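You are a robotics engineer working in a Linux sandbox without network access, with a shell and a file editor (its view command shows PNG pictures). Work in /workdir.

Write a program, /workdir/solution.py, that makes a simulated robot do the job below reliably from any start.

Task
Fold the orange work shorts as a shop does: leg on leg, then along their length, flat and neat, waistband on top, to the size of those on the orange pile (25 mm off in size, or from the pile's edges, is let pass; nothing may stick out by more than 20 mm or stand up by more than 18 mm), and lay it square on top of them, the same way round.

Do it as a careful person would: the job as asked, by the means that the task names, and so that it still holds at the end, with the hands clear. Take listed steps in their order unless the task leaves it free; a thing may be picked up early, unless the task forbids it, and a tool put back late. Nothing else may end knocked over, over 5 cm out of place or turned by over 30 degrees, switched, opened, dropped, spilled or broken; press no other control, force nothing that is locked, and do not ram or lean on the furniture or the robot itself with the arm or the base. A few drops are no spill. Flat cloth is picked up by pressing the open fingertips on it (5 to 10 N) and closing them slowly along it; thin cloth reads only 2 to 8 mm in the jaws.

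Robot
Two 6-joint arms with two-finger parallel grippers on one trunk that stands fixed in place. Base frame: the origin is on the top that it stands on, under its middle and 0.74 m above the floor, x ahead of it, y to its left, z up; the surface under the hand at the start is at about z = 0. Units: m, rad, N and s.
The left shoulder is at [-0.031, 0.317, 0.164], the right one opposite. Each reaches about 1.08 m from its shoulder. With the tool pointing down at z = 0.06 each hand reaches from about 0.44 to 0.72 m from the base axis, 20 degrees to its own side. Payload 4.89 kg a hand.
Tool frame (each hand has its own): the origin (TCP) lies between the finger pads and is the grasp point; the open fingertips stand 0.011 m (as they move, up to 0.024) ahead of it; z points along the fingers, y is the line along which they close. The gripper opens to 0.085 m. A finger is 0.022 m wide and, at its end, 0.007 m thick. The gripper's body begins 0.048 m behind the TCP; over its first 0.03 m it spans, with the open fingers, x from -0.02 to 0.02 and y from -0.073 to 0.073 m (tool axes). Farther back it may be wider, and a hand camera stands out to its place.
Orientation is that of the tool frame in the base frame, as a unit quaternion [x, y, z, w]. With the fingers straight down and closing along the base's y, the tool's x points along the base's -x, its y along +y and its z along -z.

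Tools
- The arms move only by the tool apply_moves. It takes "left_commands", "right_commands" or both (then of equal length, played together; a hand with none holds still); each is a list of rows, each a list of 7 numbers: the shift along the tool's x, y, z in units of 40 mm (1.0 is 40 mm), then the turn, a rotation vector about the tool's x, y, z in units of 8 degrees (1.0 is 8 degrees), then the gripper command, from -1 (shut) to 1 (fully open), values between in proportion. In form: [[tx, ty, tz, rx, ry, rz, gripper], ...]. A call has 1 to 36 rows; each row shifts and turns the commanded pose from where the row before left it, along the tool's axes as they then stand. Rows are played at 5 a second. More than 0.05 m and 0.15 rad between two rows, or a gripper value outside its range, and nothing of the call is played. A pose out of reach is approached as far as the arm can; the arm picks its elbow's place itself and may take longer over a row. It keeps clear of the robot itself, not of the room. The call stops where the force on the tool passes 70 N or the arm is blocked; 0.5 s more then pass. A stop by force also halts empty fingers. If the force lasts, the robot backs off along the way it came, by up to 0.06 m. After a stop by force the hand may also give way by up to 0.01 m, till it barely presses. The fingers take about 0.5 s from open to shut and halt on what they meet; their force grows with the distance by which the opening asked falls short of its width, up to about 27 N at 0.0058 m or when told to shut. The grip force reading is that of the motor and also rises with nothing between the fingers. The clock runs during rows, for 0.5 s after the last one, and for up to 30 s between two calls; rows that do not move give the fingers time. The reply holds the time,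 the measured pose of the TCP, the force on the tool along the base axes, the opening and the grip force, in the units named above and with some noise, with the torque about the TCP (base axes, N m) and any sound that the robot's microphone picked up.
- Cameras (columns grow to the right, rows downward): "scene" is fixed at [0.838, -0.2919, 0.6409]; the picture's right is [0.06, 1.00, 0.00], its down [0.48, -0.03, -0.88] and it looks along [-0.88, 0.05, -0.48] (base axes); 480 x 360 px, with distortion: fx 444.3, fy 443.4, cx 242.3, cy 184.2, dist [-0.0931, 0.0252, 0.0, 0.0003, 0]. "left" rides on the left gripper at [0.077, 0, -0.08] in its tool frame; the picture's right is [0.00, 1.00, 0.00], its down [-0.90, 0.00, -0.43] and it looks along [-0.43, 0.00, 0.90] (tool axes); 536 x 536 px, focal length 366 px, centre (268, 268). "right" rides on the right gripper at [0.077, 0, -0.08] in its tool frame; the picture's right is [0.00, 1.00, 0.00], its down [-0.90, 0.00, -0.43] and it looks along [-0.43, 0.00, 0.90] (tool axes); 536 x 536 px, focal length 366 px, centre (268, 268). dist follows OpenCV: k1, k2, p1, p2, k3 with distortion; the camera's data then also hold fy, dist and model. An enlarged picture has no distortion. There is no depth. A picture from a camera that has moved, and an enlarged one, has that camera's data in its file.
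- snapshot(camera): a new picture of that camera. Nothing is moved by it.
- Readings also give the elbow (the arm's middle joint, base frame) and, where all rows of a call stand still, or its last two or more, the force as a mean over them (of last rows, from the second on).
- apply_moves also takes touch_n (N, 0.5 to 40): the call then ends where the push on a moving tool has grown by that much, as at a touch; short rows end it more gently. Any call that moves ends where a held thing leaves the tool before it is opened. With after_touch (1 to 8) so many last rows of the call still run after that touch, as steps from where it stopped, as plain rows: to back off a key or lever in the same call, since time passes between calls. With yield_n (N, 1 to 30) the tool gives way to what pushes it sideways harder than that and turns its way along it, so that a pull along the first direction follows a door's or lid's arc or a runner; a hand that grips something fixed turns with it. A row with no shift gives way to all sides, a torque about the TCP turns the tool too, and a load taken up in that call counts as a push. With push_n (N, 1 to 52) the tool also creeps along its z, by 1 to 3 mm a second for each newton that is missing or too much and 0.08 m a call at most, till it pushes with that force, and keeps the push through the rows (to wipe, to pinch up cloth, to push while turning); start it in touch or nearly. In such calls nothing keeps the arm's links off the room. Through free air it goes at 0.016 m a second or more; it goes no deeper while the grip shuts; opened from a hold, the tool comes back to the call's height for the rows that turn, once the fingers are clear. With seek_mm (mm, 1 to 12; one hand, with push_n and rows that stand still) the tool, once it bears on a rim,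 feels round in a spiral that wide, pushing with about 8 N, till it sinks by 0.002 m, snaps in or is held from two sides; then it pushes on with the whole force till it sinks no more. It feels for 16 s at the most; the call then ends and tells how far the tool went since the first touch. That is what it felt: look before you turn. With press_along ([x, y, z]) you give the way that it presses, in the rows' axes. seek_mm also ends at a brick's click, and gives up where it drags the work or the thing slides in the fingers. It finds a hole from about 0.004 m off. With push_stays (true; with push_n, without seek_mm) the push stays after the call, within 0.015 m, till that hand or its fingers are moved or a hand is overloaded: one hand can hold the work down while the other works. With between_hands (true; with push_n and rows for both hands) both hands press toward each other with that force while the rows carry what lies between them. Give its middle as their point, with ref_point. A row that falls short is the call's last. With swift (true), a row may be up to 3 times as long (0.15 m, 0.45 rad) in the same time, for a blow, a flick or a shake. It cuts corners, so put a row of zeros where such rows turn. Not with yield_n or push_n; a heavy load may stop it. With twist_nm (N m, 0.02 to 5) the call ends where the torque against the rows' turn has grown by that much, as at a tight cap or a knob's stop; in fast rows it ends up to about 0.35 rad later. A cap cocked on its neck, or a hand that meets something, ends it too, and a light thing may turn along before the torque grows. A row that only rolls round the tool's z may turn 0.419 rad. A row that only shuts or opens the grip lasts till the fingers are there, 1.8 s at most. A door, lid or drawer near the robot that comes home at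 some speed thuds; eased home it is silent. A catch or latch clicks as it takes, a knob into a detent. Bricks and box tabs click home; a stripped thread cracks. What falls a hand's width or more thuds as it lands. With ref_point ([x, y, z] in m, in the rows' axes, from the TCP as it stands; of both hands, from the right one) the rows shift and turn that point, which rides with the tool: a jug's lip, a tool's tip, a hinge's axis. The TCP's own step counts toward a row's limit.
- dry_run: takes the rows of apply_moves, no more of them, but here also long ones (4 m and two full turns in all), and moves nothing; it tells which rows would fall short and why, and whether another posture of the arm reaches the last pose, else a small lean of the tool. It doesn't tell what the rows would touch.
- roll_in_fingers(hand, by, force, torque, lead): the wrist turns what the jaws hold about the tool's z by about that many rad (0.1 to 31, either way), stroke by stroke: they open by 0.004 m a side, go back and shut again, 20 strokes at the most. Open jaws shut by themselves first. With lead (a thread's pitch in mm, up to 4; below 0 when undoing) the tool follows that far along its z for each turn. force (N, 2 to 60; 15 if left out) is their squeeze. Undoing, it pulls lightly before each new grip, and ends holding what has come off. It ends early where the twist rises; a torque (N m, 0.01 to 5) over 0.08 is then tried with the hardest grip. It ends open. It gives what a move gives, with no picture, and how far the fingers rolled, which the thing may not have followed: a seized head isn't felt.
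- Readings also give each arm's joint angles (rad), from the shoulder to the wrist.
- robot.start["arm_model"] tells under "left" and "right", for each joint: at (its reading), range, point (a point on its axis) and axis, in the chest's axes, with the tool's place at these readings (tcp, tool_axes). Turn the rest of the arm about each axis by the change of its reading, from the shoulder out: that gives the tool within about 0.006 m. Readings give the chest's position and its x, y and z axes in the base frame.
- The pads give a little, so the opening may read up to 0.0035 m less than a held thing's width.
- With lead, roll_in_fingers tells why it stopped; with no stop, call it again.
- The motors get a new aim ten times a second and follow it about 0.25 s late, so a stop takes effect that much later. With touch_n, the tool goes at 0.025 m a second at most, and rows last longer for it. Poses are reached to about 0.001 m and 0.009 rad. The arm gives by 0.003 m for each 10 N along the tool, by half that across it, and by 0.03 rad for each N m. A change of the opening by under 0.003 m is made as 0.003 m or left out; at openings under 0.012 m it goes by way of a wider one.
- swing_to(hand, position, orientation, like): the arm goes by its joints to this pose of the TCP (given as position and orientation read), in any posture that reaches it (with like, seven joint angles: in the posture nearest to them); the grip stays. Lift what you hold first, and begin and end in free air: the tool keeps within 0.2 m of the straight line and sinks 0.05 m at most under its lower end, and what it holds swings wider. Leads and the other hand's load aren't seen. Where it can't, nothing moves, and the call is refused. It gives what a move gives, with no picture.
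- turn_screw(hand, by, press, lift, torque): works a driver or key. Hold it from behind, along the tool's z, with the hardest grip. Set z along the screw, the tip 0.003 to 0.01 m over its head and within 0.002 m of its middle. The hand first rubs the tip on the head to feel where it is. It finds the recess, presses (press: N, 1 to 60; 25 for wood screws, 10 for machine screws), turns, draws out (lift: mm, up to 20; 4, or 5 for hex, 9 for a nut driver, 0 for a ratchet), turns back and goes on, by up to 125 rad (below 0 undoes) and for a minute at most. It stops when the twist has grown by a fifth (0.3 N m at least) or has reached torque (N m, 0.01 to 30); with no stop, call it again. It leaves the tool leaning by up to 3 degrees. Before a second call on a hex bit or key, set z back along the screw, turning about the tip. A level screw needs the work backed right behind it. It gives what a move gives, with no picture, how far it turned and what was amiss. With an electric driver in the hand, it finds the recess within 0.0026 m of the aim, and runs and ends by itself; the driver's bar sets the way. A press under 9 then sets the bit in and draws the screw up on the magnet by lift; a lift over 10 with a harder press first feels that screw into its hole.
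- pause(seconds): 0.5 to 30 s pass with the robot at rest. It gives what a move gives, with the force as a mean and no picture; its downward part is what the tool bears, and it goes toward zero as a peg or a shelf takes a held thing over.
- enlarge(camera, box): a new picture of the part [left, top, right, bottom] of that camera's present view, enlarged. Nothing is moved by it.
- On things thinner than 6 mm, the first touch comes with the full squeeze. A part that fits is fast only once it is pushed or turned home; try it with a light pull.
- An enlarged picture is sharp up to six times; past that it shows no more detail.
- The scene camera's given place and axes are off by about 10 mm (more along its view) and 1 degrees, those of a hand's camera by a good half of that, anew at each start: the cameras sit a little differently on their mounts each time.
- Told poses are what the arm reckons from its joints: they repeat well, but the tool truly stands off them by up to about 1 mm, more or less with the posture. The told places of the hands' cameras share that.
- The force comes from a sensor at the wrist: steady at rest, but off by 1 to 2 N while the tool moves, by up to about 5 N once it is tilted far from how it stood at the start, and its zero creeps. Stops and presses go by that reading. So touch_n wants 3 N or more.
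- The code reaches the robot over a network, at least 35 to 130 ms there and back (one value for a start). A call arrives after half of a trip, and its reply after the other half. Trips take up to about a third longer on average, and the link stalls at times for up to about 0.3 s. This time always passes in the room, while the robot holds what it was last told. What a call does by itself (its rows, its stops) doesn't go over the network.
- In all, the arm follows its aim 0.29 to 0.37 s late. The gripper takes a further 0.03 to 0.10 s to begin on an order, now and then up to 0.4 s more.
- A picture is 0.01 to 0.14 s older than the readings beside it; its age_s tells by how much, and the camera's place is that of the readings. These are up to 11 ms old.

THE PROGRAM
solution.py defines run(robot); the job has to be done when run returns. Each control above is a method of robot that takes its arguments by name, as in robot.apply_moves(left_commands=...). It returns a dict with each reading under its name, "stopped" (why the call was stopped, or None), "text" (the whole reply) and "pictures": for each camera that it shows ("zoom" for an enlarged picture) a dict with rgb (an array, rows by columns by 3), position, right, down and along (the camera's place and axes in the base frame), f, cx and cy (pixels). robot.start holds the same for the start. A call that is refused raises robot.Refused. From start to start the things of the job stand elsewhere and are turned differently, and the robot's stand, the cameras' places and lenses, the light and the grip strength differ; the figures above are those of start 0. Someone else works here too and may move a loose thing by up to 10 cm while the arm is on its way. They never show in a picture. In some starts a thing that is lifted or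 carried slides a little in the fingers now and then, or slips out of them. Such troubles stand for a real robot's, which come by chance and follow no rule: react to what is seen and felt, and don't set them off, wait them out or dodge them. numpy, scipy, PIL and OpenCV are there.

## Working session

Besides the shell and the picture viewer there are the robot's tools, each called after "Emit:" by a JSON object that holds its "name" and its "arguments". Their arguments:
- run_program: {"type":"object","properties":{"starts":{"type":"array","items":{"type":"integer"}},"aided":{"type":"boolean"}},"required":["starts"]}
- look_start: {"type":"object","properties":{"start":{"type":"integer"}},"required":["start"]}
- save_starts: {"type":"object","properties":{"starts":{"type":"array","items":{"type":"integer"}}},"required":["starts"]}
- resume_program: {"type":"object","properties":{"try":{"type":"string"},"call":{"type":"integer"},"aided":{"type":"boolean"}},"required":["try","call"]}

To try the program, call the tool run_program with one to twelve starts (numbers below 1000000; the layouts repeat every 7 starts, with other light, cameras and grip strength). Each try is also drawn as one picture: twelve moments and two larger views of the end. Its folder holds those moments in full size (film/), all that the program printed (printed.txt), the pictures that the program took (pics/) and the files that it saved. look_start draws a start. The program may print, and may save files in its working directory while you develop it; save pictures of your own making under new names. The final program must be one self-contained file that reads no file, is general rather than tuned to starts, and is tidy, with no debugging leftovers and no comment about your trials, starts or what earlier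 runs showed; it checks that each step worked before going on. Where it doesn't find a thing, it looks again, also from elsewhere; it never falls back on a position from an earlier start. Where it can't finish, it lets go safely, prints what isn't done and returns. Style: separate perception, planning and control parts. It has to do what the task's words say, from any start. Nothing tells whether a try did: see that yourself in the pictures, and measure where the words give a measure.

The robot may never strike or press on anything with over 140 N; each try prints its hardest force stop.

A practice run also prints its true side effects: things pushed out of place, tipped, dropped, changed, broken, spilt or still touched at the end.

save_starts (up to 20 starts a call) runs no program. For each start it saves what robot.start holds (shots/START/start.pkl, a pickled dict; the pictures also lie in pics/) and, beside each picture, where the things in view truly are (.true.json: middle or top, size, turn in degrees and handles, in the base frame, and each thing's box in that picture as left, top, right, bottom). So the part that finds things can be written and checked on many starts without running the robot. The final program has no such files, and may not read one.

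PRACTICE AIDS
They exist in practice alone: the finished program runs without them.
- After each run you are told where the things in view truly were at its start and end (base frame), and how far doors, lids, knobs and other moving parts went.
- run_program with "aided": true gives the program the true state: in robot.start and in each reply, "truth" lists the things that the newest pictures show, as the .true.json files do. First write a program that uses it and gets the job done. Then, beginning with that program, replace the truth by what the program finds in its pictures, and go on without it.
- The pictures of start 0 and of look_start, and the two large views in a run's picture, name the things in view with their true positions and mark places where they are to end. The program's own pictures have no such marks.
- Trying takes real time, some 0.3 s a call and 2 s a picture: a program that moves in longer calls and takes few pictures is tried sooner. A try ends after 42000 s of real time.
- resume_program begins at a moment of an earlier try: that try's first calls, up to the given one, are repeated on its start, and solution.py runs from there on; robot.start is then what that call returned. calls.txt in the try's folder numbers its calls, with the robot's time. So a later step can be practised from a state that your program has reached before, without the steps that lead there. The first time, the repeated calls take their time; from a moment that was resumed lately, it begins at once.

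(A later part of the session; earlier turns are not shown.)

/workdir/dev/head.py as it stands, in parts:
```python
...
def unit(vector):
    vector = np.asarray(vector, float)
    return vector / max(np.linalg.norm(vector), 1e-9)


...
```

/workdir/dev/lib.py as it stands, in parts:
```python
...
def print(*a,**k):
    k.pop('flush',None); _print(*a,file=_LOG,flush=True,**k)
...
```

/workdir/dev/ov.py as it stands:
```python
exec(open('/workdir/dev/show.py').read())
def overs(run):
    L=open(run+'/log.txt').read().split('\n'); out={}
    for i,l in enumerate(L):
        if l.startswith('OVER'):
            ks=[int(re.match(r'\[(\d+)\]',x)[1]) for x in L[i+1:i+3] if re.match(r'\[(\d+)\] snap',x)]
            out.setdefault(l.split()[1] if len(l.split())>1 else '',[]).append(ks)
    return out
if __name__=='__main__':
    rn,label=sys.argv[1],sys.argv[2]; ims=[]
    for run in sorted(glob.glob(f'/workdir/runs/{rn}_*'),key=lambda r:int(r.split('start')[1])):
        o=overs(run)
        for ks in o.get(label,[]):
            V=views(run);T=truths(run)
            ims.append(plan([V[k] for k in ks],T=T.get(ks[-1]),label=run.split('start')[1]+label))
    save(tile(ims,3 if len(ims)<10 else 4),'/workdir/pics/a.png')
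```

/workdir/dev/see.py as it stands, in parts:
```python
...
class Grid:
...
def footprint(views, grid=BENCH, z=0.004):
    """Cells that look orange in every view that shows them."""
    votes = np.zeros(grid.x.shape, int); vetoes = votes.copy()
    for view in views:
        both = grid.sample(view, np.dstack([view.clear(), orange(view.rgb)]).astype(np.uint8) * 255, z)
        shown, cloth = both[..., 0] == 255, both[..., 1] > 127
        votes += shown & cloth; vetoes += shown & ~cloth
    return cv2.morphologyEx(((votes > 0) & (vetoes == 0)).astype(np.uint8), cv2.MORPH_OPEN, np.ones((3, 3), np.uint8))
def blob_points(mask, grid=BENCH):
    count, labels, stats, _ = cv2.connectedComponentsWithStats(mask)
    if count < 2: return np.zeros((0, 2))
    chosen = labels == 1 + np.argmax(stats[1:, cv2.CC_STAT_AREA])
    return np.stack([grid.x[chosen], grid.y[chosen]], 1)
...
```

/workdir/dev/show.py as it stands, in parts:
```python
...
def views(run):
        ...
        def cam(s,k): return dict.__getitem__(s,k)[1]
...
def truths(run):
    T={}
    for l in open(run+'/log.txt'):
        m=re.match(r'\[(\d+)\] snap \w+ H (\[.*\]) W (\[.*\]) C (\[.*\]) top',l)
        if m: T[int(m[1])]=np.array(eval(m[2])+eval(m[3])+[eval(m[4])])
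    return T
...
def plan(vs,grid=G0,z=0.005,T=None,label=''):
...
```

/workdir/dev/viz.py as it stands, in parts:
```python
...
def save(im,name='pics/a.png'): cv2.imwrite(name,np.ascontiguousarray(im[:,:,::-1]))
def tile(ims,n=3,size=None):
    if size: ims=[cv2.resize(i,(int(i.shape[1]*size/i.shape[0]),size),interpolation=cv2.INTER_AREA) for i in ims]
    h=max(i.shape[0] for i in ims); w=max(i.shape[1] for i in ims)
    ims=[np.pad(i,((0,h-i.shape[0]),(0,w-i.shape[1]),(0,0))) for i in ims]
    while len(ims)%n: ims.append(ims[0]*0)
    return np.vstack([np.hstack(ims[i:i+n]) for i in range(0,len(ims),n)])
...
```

View /workdir/runs/014_start0/film.png

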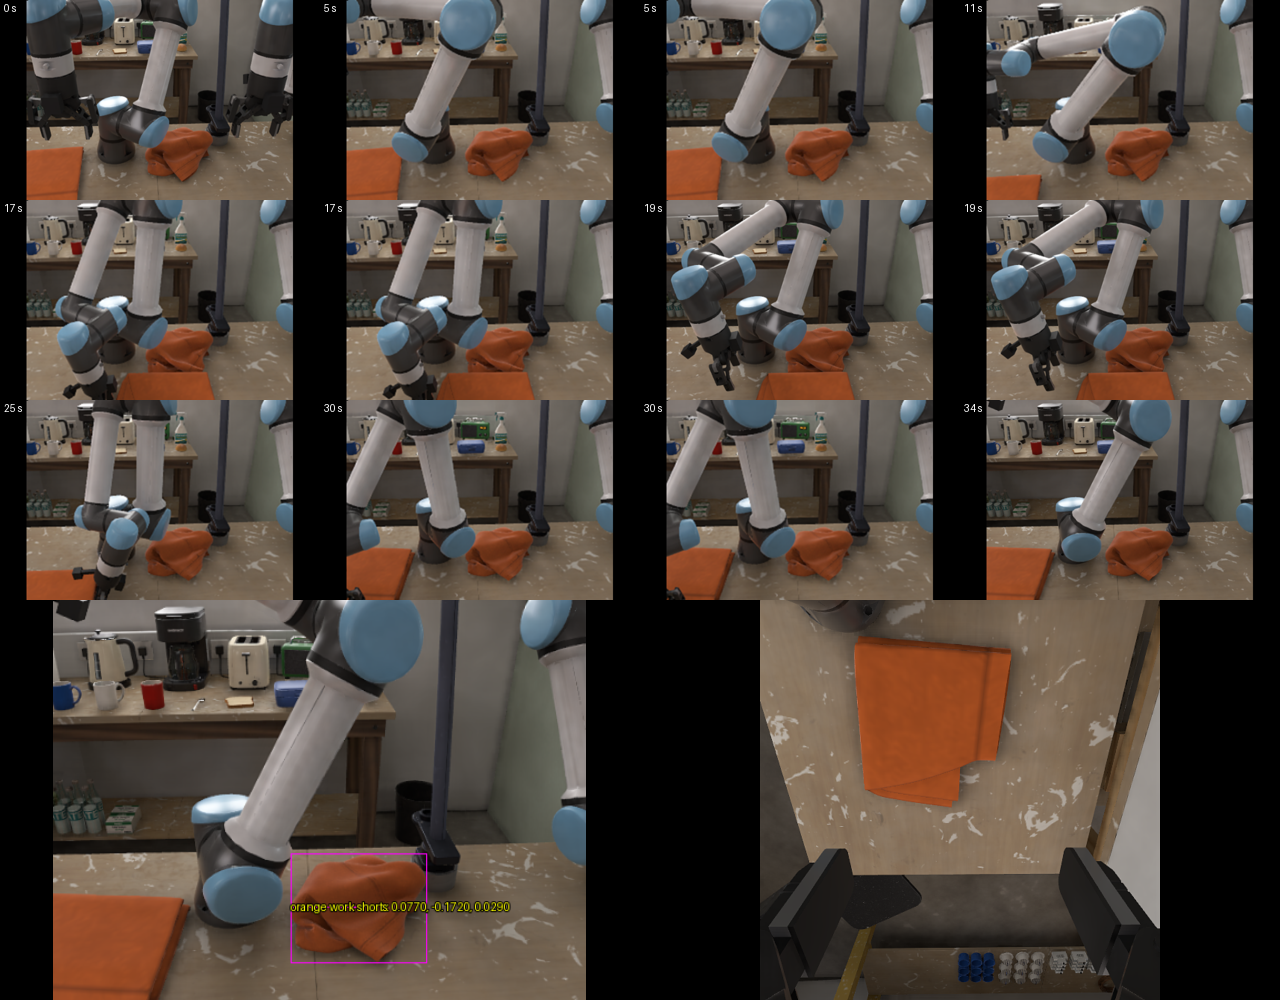

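```bash
cd /workdir; grep -v snap runs/014_start4/log.txt | cut -c1-20,60-330 | head -14; grep -v snap runs/014_start0/log.txt | grep reach | cut -c100-400; cat > /tmp/p.py <<'E'
exec(open('/workdir/dev/ov.py').read().split("if __name__")[0])
ims=[cv2.imread(f)[:,:,::-1] for f in sorted(glob.glob('/workdir/runs/014_start0/pics/*right.png'))[2:14]]
save(tile(ims,4,330),'/workdir/pics/a.png')
E
python3 /tmp/p.py
```

```text
[1] t=1.2 (2 rows 1.F[-0.2, 0.1, 0.3] g85.2 | r [ 0.426 -0.509  0.421] F[0.2, 0.6, 0.0] g85.2  
[2] t=3.4 (7 rows 2..8, -0.1, -0.2] g85.2 | r [ 0.251 -0.62   0.482] F[-0.1, 0.3, 0.1] g85.2  
PILES []
[4] t=5.5 (6 rows 2..6, -0.5, -0.4] g85.2 | r [ 0.099 -0.75   0.312] F[-0.5, 0.3, 0.7] g85.2  
[5] t=7.5 (6 rows 2..7, 0.5, -0.8] g85.2 | r [ 0.034 -0.713  0.017] F[0.0, 0.2, 0.4] g85.2  
[7] t=9.5 (7 rows 2.0.7, 0.3, -0.8] g85.2 | r [ 0.16  -0.667  0.017] F[-1.7, -0.2, -0.1] g85.2  right hand out of reach, approached as far as the arm can: row 5 (row 5: the arm would meet the robot's body; short by 0.025 m and 0.035 rad)
PILES [([0.298, -0.624], -83.0)]
[9] t=10.6 (4 rows 10.5, 0.2, -0.7] g85.2 | r [ 0.16  -0.667  0.017] F[-0.6, 0.0, 0.0] g85.2  right hand out of reach, approached as far as the arm can: row 1 (row 1: the arm would meet the robot's body; short by 0.024 m and 0.052 rad)
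PILES [([0.298, -0.624], -83.0)]
[11] t=13.6 (10 rows F[0.4, 0.4, -0.2] g85.2 | r [ 0.337 -0.844  0.017] F[-0.6, 0.1, 0.0] g85.2  
[13] t=17.1 (13 rows F[0.2, 0.0, -0.2] g85.2 | r [ 0.351 -0.419  0.018] F[-0.4, -2.1, 0.0] g85.2  
PILES [([0.327, -0.2024], -89.0)]
[15] t=18.9 (4 rows [0.0, 0.3, -0.4] g85.2 | r [ 0.349 -0.445  0.163] F[-0.1, 0.1, -0.4] g85.2  
PILES [([0.346, -0.2008], -92.0)]
452  0.017] F[1.6, 4.0, 1.5] g86.1  right hand out of reach, approached as far as the arm can: row 11 (row 11: the arm would meet the robot's body; short by 0.007 m and 0.0 rad)
53  0.017] F[1.4, 4.3, 1.5] g86.1  right hand out of reach, approached as far as the arm can: row 1 (row 1: the arm would meet the robot's body; short by 0.03 m and 0.017 rad)
```

View /workdir/pics/a.png

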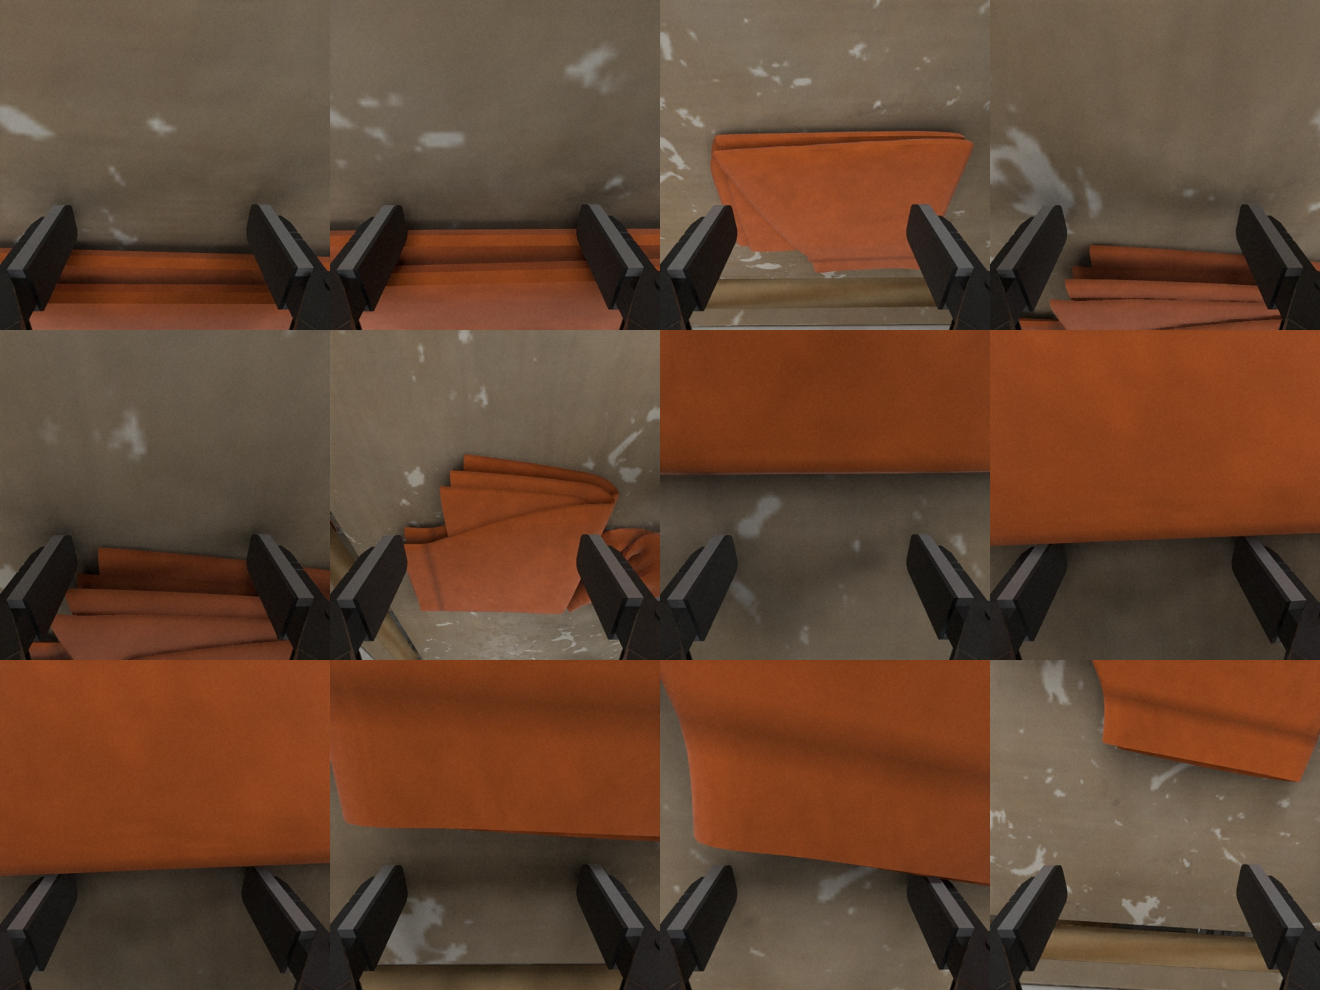

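```bash
cd /workdir; python3 dev/ov.py 013 HH; grep -h TIP runs/013_*/log.txt | paste - - ; grep -h TIP runs/011_*/log.txt | paste - - ; grep -c OVER runs/011_start36/log.txt; grep OVER runs/011_start36/log.txt
```

```text
TIP [ 0.409 -0.187] -95 H1 0.016	TIP [0.496 0.15 ] 116 H0 0.018
TIP [ 0.436 -0.181] -97 H1 0.016	TIP [0.239 0.135] 65 H0 0.02
TIP [ 0.401 -0.193] -95 H1 0.015	TIP [0.333 0.107] 90 H0 0.016
TIP [ 0.42  -0.183] -97 H1 0.016	TIP [ 0.358 -0.041] 87 H0 0.023
TIP [ 0.443 -0.207] -99 H1 0.017	TIP [0.331 0.125] 87 H0 0.025
TIP [ 0.393 -0.191] -95 H1 0.016	TIP [0.318 0.135] 87 W3 0.056
TIP [ 0.405 -0.203] -97 H1 0.016	TIP [0.36  0.139] 96 H0 0.022
TIP [ 0.442 -0.183] -97 H1 0.014	TIP [0.312 0.109] 89 H0 0.016
TIP [ 0.409 -0.195] -97 H1 0.017	TIP [0.265 0.135] 71 H0 0.019
TIP [ 0.422 -0.199] -100 H1 0.017	TIP [0.339 0.107] 92 H0 0.016
TIP [ 0.424 -0.187] -96 H1 0.016	TIP [0.325 0.113] 92 H0 0.016
TIP [ 0.331 -0.335] -85 H1 0.024	TIP [0.281 0.207] 84 H0 0.084
TIP [ 0.34  -0.333] -114 H1 0.008	TIP [0.355 0.17 ] 108 H0 0.016
TIP [ 0.327 -0.379] -76 H1 0.021	TIP [ 0.406 -0.449] 90 H0 0.032
TIP [ 0.335 -0.323] -101 H1 0.005	TIP [0.27  0.171] 85 H0 0.097
TIP [ 0.336 -0.331] -103 H1 0.01	TIP [0.427 0.165] 106 W3 0.015
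TIP [ 0.343 -0.325] -103 H1 0.004	TIP [0.307 0.164] 97 H0 0.034
TIP [ 0.418 -0.181] -96 H1 0.017	TIP [0.403 0.147] 113 H0 0.026
TIP [ 0.417 -0.181] -96 H1 0.017	TIP [0.347 0.159] 100 W3 0.012
TIP [ 0.383 -0.183] -91 H1 0.017	TIP [0.352 0.131] 82 H0 0.039
TIP [ 0.407 -0.191] -96 H1 0.016	TIP [0.449 0.131] 103 H0 0.013
TIP [ 0.421 -0.181] -92 H1 0.017	TIP [0.448 0.139] 106 H0 0.019
TIP [ 0.393 -0.189] -93 H1 0.017	TIP [0.331 0.123] 92 H0 0.016
2
OVER HH
OVER half
```

View /workdir/pics/a.png

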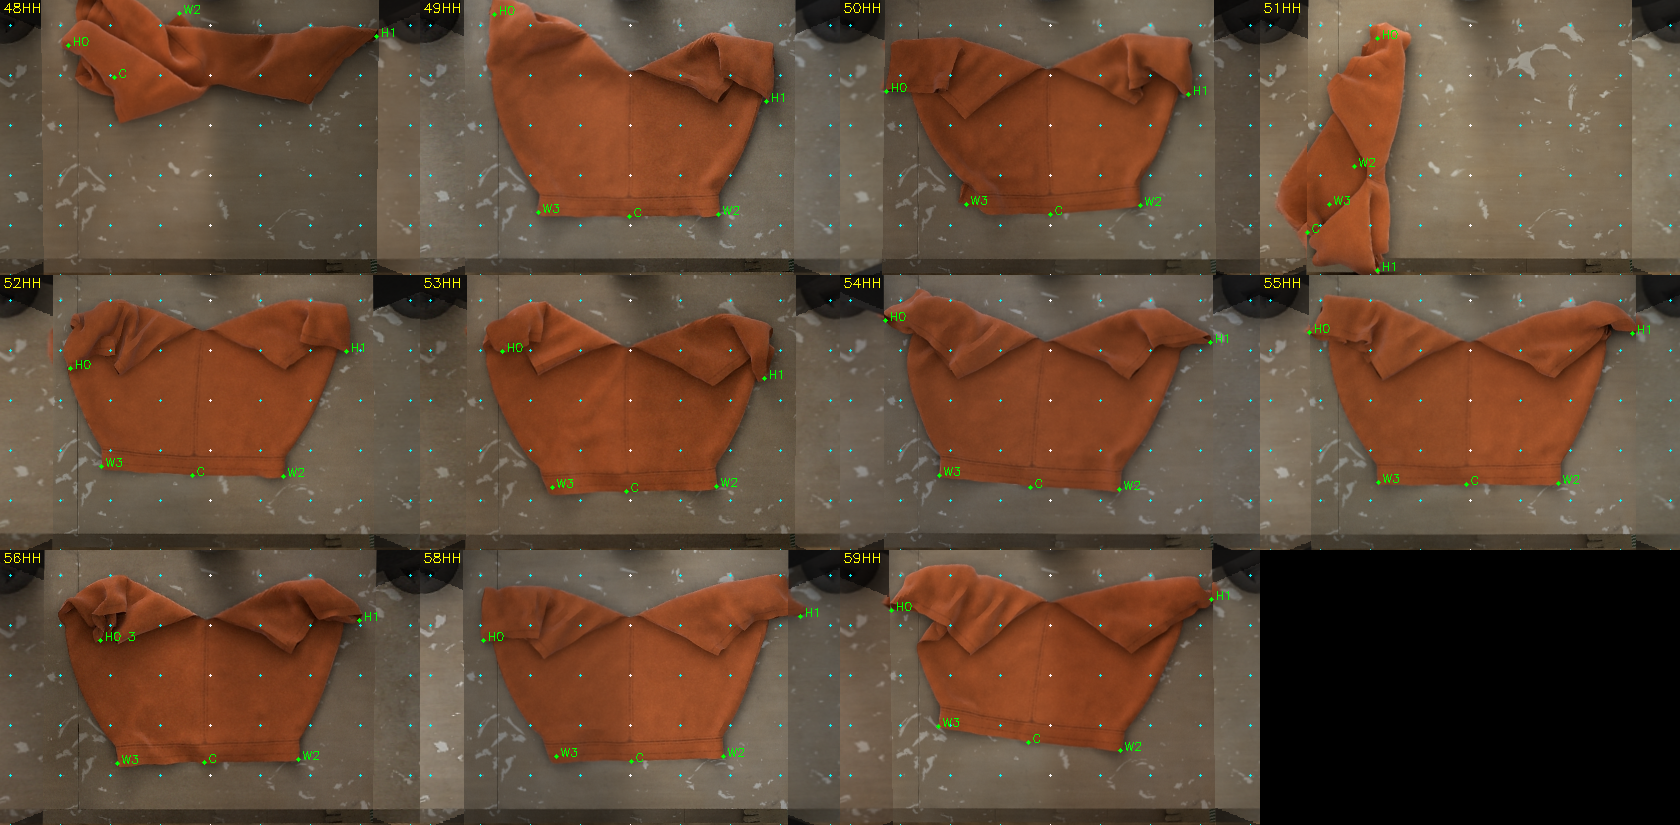

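```bash
cd /workdir; for s in 49 52 54 55 56 59; do echo $s; grep -A9 WAIST runs/013_start$s/log.txt | grep -E 'WAIST|SPAN|snap scene|rows' | cut -c1-200 | sed 's/F\[[^]]*\]//g'; done; cat > /tmp/p.py <<'E'
exec(open('/workdir/dev/ov.py').read().split("if __name__")[0])
ims=[]
for s in (49,52,54,55,56,59):
    run=f'/workdir/runs/013_start{s}'; V=views(run); o=overs(run)
    k=o['flat'][0][0]
    zs=[j for j in V if V.cam(j)=='zoom' and k<j<k+22]
    ims.append(plan([V[j] for j in zs+o['flat'][0]],Grid(0.05,0.27,-0.25,0.27,0.0008),0.01,truths(run).get(k),str(s)))
save(tile(ims,2),'/workdir/pics/a.png')
E
python3 /tmp/p.py
```

```text
49
WAIST [ 0.477  0.177  0.474 -0.184] 0.36101246515875324
[24] t=45.6 (15 rows 4.1s, real 73) | l [0.466 0.154 0.027]  g8.4 | r [ 0.463 -0.161  0.027]  g4.0  
[25] t=48.9 (8 rows 3.3s, real 110) | l [0.448 0.159 0.55 ]  g2.9 | r [ 0.448 -0.158  0.551]  g4.0  
[26] t=50.4 (2 rows 1.5s, real 53) | l [0.449 0.167 0.553]  g2.9 | r [ 0.449 -0.166  0.553]  g4.0 stopped in row 1 (left hand): the force on the tool changed by as 
SPAN 0.333
[27] t=53.0 (9 rows 2.6s, real 73) | l [0.449 0.167 0.552]  g2.9 | r [ 0.449 -0.166  0.552]  g4.0  
[28] snap scene H [[0.428, -0.214, 0.077], [0.447, 0.158, 0.058]] W [[0.463, 0.179, 0.535], [0.45, -0.181, 0.545]] C [0.457, 0.007, 0.538] top 0.553
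[29] t=59.3 (21 rows 6.3s, real 109) | l [0.112 0.149 0.101]  g44.8 | r [ 0.116 -0.172  0.099]  g44.8  
[30] t=61.4 (6 rows 2.1s, real 27) | l [0.319 0.149 0.461]  g85.1 | r [ 0.321 -0.151  0.461]  g85.1  
52
WAIST [ 0.452  0.147  0.432 -0.217] 0.36454903648206227
[24] t=42.3 (14 rows 3.8s, real 59) | l [0.439 0.126 0.027]  g8.4 | r [ 0.421 -0.195  0.027]  g3.6  
[25] t=44.7 (8 rows 2.4s, real 90) | l [0.45  0.161 0.55 ]  g8.0 | r [ 0.452 -0.16   0.55 ]  g3.2  
[26] t=46.1 (2 rows 1.4s, real 42) | l [0.449 0.169 0.552]  g8.0 | r [ 0.451 -0.168  0.552]  g3.2 stopped in row 1 (right hand): the force on the tool changed by as
SPAN 0.336
[27] t=48.7 (9 rows 2.6s, real 89) | l [0.45  0.169 0.552]  g8.0 | r [ 0.451 -0.167  0.552]  g3.2  
[28] snap scene H [[0.439, -0.238, 0.077], [0.443, 0.178, 0.056]] W [[0.467, 0.18, 0.534], [0.46, -0.187, 0.536]] C [0.459, 0.003, 0.539] top 0.553
[29] t=53.9 (21 rows 5.2s, real 125) | l [0.113 0.151 0.1  ]  g45.6 | r [ 0.112 -0.17   0.101]  g45.2  
[30] t=55.8 (6 rows 1.9s, real 30) | l [0.321 0.15  0.46 ]  g84.8 | r [ 0.321 -0.149  0.461]  g84.8  
54
WAIST [ 0.479  0.138  0.449 -0.221] 0.3602513011773864
[24] t=41.8 (15 rows 3.7s, real 61) | l [0.466 0.118 0.027]  g8.3 | r [ 0.439 -0.199  0.027]  g3.8  
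[25] t=44.2 (8 rows 2.4s, real 71) | l [0.45  0.159 0.55 ]  g7.7 | r [ 0.449 -0.159  0.55 ]  g3.8  
[26] t=45.7 (2 rows 1.5s, real 45) | l [0.449 0.169 0.553]  g2.9 | r [ 0.45  -0.168  0.553]  g3.8 stopped in row 2 (left hand): the force on the tool changed by as 
SPAN 0.337
[27] t=48.1 (9 rows 2.4s, real 69) | l [0.45  0.169 0.554]  g2.9 | r [ 0.45  -0.169  0.554]  g3.8  
[28] snap scene H [[0.436, -0.225, 0.078], [0.444, 0.209, 0.053]] W [[0.46, 0.184, 0.539], [0.456, -0.181, 0.546]] C [0.456, 0.002, 0.539] top 0.555
[29] t=53.2 (21 rows 5.1s, real 159) | l [0.114 0.151 0.1  ]  g45.4 | r [ 0.111 -0.174  0.102]  g45.1  
[30] t=55.1 (6 rows 1.9s, real 28) | l [0.321 0.149 0.46 ]  g85.1 | r [ 0.322 -0.15   0.461]  g85.1  
55
WAIST [ 0.466  0.177  0.464 -0.183] 0.36000555551268926
[24] t=44.6 (15 rows 4.0s, real 61) | l [0.453 0.156 0.026]  g8.0 | r [ 0.452 -0.162  0.027]  g3.6  
[25] t=47.2 (8 rows 2.6s, real 91) | l [0.449 0.158 0.55 ]  g2.9 | r [ 0.45  -0.157  0.55 ]  g3.2  
[26] t=48.6 (2 rows 1.4s, real 39) | l [0.45  0.165 0.552]  g2.9 | r [ 0.45  -0.165  0.551]  g3.2 stopped in row 1 (left hand): the force on the tool changed by as m
SPAN 0.33
[27] t=51.1 (9 rows 2.5s, real 88) | l [0.45  0.165 0.552]  g2.9 | r [ 0.45  -0.164  0.552]  g3.2  
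[28] snap scene H [[0.451, -0.186, 0.071], [0.436, 0.186, 0.07]] W [[0.462, 0.18, 0.539], [0.461, -0.183, 0.544]] C [0.465, -0.004, 0.538] top 0.555
[29] t=56.4 (21 rows 5.3s, real 112) | l [0.11  0.15  0.102]  g45.2 | r [ 0.115 -0.169  0.099]  g44.8  
[30] t=58.4 (6 rows 2.0s, real 29) | l [0.321 0.15  0.461]  g84.7 | r [ 0.321 -0.15   0.46 ]  g85.1  
56
WAIST [ 0.467  0.177  0.476 -0.185] 0.3621118611699981
[24] t=41.7 (15 rows 3.8s, real 56) | l [0.456 0.155 0.027]  g4.1 | r [ 0.465 -0.163  0.027]  g9.5  
[25] t=44.0 (8 rows 2.3s, real 76) | l [0.449 0.16  0.549]  g4.1 | r [ 0.45  -0.159  0.549]  g9.2  
[26] t=45.5 (2 rows 1.5s, real 42) | l [0.449 0.171 0.554]  g4.1 | r [ 0.451 -0.171  0.554]  g9.2 stopped in row 2 (left hand): the force on the tool changed by as 
SPAN 0.342
[27] t=48.0 (9 rows 2.5s, real 77) | l [0.45  0.172 0.555]  g4.1 | r [ 0.451 -0.171  0.554]  g9.2  
[28] snap scene H [[0.455, -0.174, 0.066], [0.45, 0.232, 0.074]] W [[0.456, 0.191, 0.537], [0.458, -0.189, 0.536]] C [0.458, -0.004, 0.539] top 0.552
[29] t=53.2 (21 rows 5.2s, real 134) | l [0.114 0.155 0.099]  g45.2 | r [ 0.112 -0.176  0.101]  g45.6  
[30] t=55.0 (6 rows 1.8s, real 5) | l [0.321 0.149 0.461]  g85.3 | r [ 0.32  -0.15   0.461]  g85.3  
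59
WAIST [ 0.45   0.141  0.401 -0.223] 0.3672832694256573
[24] t=43.3 (14 rows 3.7s, real 69) | l [0.433 0.121 0.027]  g3.1 | r [ 0.391 -0.199  0.028]  g3.5  
[25] t=45.6 (8 rows 2.3s, real 90) | l [0.45  0.162 0.548]  g3.1 | r [ 0.451 -0.161  0.548]  g3.5  
[26] t=47.0 (2 rows 1.4s, real 49) | l [0.45  0.169 0.552]  g3.1 | r [ 0.45  -0.168  0.551]  g3.5 stopped in row 1 (left hand): the force on the tool changed by as 
SPAN 0.337
[27] t=49.5 (9 rows 2.5s, real 95) | l [0.45  0.169 0.551]  g3.1 | r [ 0.45  -0.168  0.551]  g3.5  
[28] snap scene H [[0.471, -0.263, 0.076], [0.451, 0.201, 0.07]] W [[0.46, 0.181, 0.534], [0.459, -0.183, 0.545]] C [0.459, 0.001, 0.536] top 0.553
[29] t=54.7 (21 rows 5.2s, real 110) | l [0.114 0.152 0.099]  g45.2 | r [ 0.113 -0.171  0.101]  g44.9  
[30] t=56.7 (6 rows 2.0s, real 7) | l [0.321 0.151 0.46 ]  g85.0 | r [ 0.32  -0.148  0.461]  g85.0  
```

View /workdir/pics/a.png

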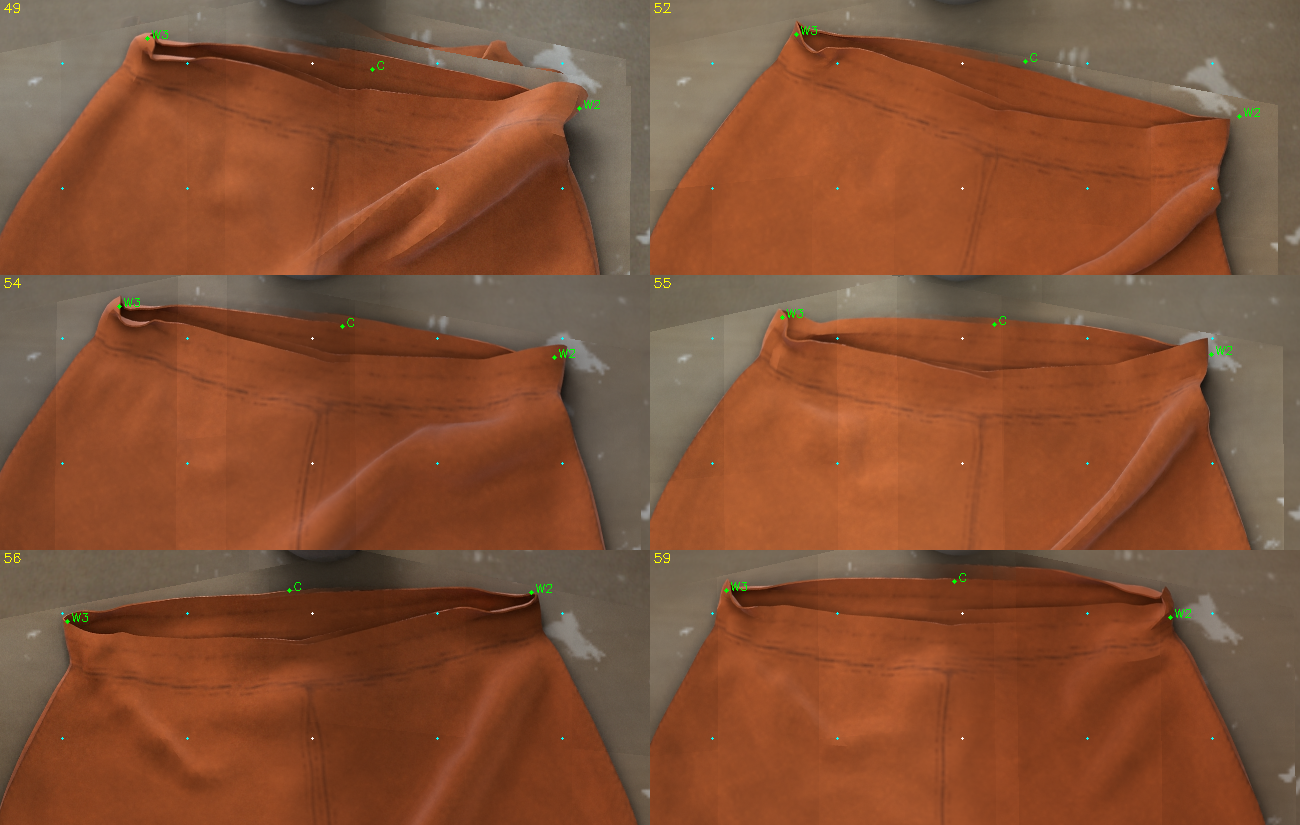

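```bash
cd /workdir; cat > /tmp/p.py <<'E'
exec(open('/workdir/dev/ov.py').read().split("if __name__")[0])
def prof(run,label):
    V=views(run); o=overs(run); ks=o[label][0]; T=truths(run)[ks[-1]]
    P=blob_points(footprint([V[k] for k in ks])); W=T[2:4,:2]; m=W.mean(0); u=unit(W[0]-W[1]); v=np.array([-u[1],u[0]]); v*=np.sign((P.mean(0)-m)@v)
    Q=np.c_[(P-m)@u,(P-m)@v]; out=[]
    for t in (0.01,0.03,0.05,0.08,0.11,0.14,0.17,0.2,0.23,0.26,0.3,0.34,0.38,0.42,0.45):
        b=Q[np.abs(Q[:,1]-t)<0.002,0]; out.append(np.ptp(b)/2 if len(b) else 0)
    mid=Q[np.abs(Q[:,0])<0.004,1]; edge=[Q[np.abs(np.abs(Q[:,0])-t)<0.003,1].min() for t in (0,0.08,0.16)]
    print(run[-2:],label,'WW %.3f'%np.linalg.norm(W[0]-W[1]),np.round(np.array(out)*1000).astype(int),'edge',np.round(edge,3),'crotch %.3f'%mid.max(),'len %.3f'%Q[:,1].max())
for s in (49,52,54,55,56,58,59): prof(f'/workdir/runs/013_start{s}','HH')
for s in (50,56,58,59): prof(f'/workdir/runs/013_start{s}','flat')
ims=[]
for s in (49,52,55):
    V=views(f'/workdir/runs/013_start{s}'); ims.append(plan([V[4]],Grid(-0.1,0.4,-0.92,-0.46,0.001),0.032,None,str(s)))
save(tile(ims,3),'/workdir/pics/a.png')
E
python3 /tmp/p.py
```

```text
49 HH WW 0.361 [182 179 189 209 224 238 251 260 269 282 288 283  85  29   0] edge [-0.007 -0.007 -0.006] crotch 0.284 len 0.427
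52 HH WW 0.365 [181 184 192 210 226 240 252 260 270 280 278  75   0   0   0] edge [-0.006 -0.007 -0.007] crotch 0.283 len 0.355
54 HH WW 0.360 [181 182 189 209 225 238 251 259 266 267 307 291   0   0   0] edge [-0.006 -0.007 -0.006] crotch 0.285 len 0.369
55 HH WW 0.360 [183 184 192 212 227 242 253 263 271 276 305 307   0   0   0] edge [-0.005 -0.003 -0.004] crotch 0.283 len 0.375
56 HH WW 0.362 [182 184 193 212 228 242 252 263 270 277 299 259   0   0   0] edge [-0.005 -0.004 -0.005] crotch 0.284 len 0.376
58 HH WW 0.333 [177 179 190 211 227 241 252 260 279 286 326 282   0   0   0] edge [-0.008 -0.006 -0.013] crotch 0.286 len 0.366
59 HH WW 0.367 [185 185 194 211 228 241 244 242 297 284 285  88   0   0   0] edge [-0.007 -0.007 -0.004] crotch 0.274 len 0.364
50 flat WW 0.344 [180 186 197 212 220 227 231 234 236 234 230 228 235 238 193] edge [-0.018 -0.02  -0.009] crotch 0.280 len 0.463
56 flat WW 0.372 [186 187 199 215 229 243 253 261 267 270 285 287 282 272 273] edge [-0.016 -0.015 -0.009] crotch 0.271 len 0.461
58 flat WW 0.352 [181 185 196 208 216 224 231 237 240 244 252 252 255 256 255] edge [-0.016 -0.015 -0.011] crotch 0.278 len 0.468
59 flat WW 0.356 [184 192 204 219 234 248 258 265 269 273 281 282 283 282 125] edge [-0.023 -0.024 -0.015] crotch 0.318 len 0.470
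```

View /workdir/pics/a.png

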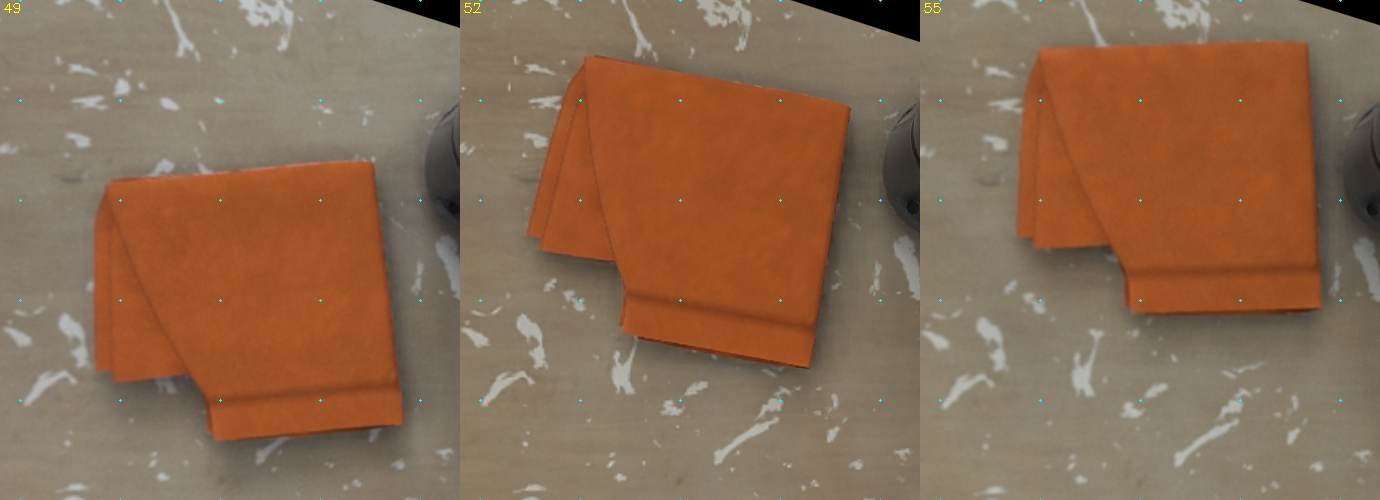

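```bash
cd /workdir; cat > /tmp/p.py <<'E'
exec(open('/workdir/dev/ov.py').read().split("if __name__")[0])
fs=sorted(glob.glob('/workdir/runs/014_start0/pics/*right.png'))
im=[cv2.imread(f)[:,:,::-1] for f in fs]
def g(a): return (255*(a/255.)**0.7).astype(np.uint8)
ims=[cv2.resize(g(im[7][200:400,70:470]),None,fx=2,fy=2,interpolation=cv2.INTER_CUBIC),cv2.resize(g(im[5][336:536,100:500]),None,fx=2,fy=2,interpolation=cv2.INTER_CUBIC),cv2.resize(g(im[4][190:390,70:520]),None,fx=1.78,fy=2,interpolation=cv2.INTER_CUBIC),cv2.resize(g(im[13][0:250,136:536]),None,fx=2,fy=1.6,interpolation=cv2.INTER_CUBIC)]
save(tile(ims,2),'/workdir/pics/a.png')
E
python3 /tmp/p.py; cat shots/0/pics/000_scene.true.json | head -c 1500
```

```text
{"time_s": 0.0, "things": [{"name": "orange work shorts", "centre": [0.077, -0.173, 0.03], "corners": [[0.24, -0.182, 0.008], [0.088, -0.043, 0.066], [-0.082, -0.126, 0.011], [0.129, -0.305, 0.026]], "top_z": 0.094, "own_corners": [[0.02, -0.175, 0.001], [0.109, -0.068, 0.002], [0.053, -0.143, 0.029], [0.187, -0.122, 0.002]], "lies_open": 0.22, "neck": [0.156, -0.108, 0.002], "box": [213, 229, 335, 327]}, {"name": "folded orange shorts", "centre": [0.207, -0.688, 0.024], "size": [0.317, 0.278, 0.016], "yaw": -84.0, "tilt": 0, "foot_top_z": [0.016, 0.032], "box": [-7, 262, 104, 371]}, {"name": "folded orange shorts", "centre": [0.19, -0.699, 0.008], "size": [0.317, 0.278, 0.016], "yaw": -86.0, "tilt": 0, "foot_top_z": [-0.003, 0.018], "box": [67, 270, 105, 371]}]}
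```

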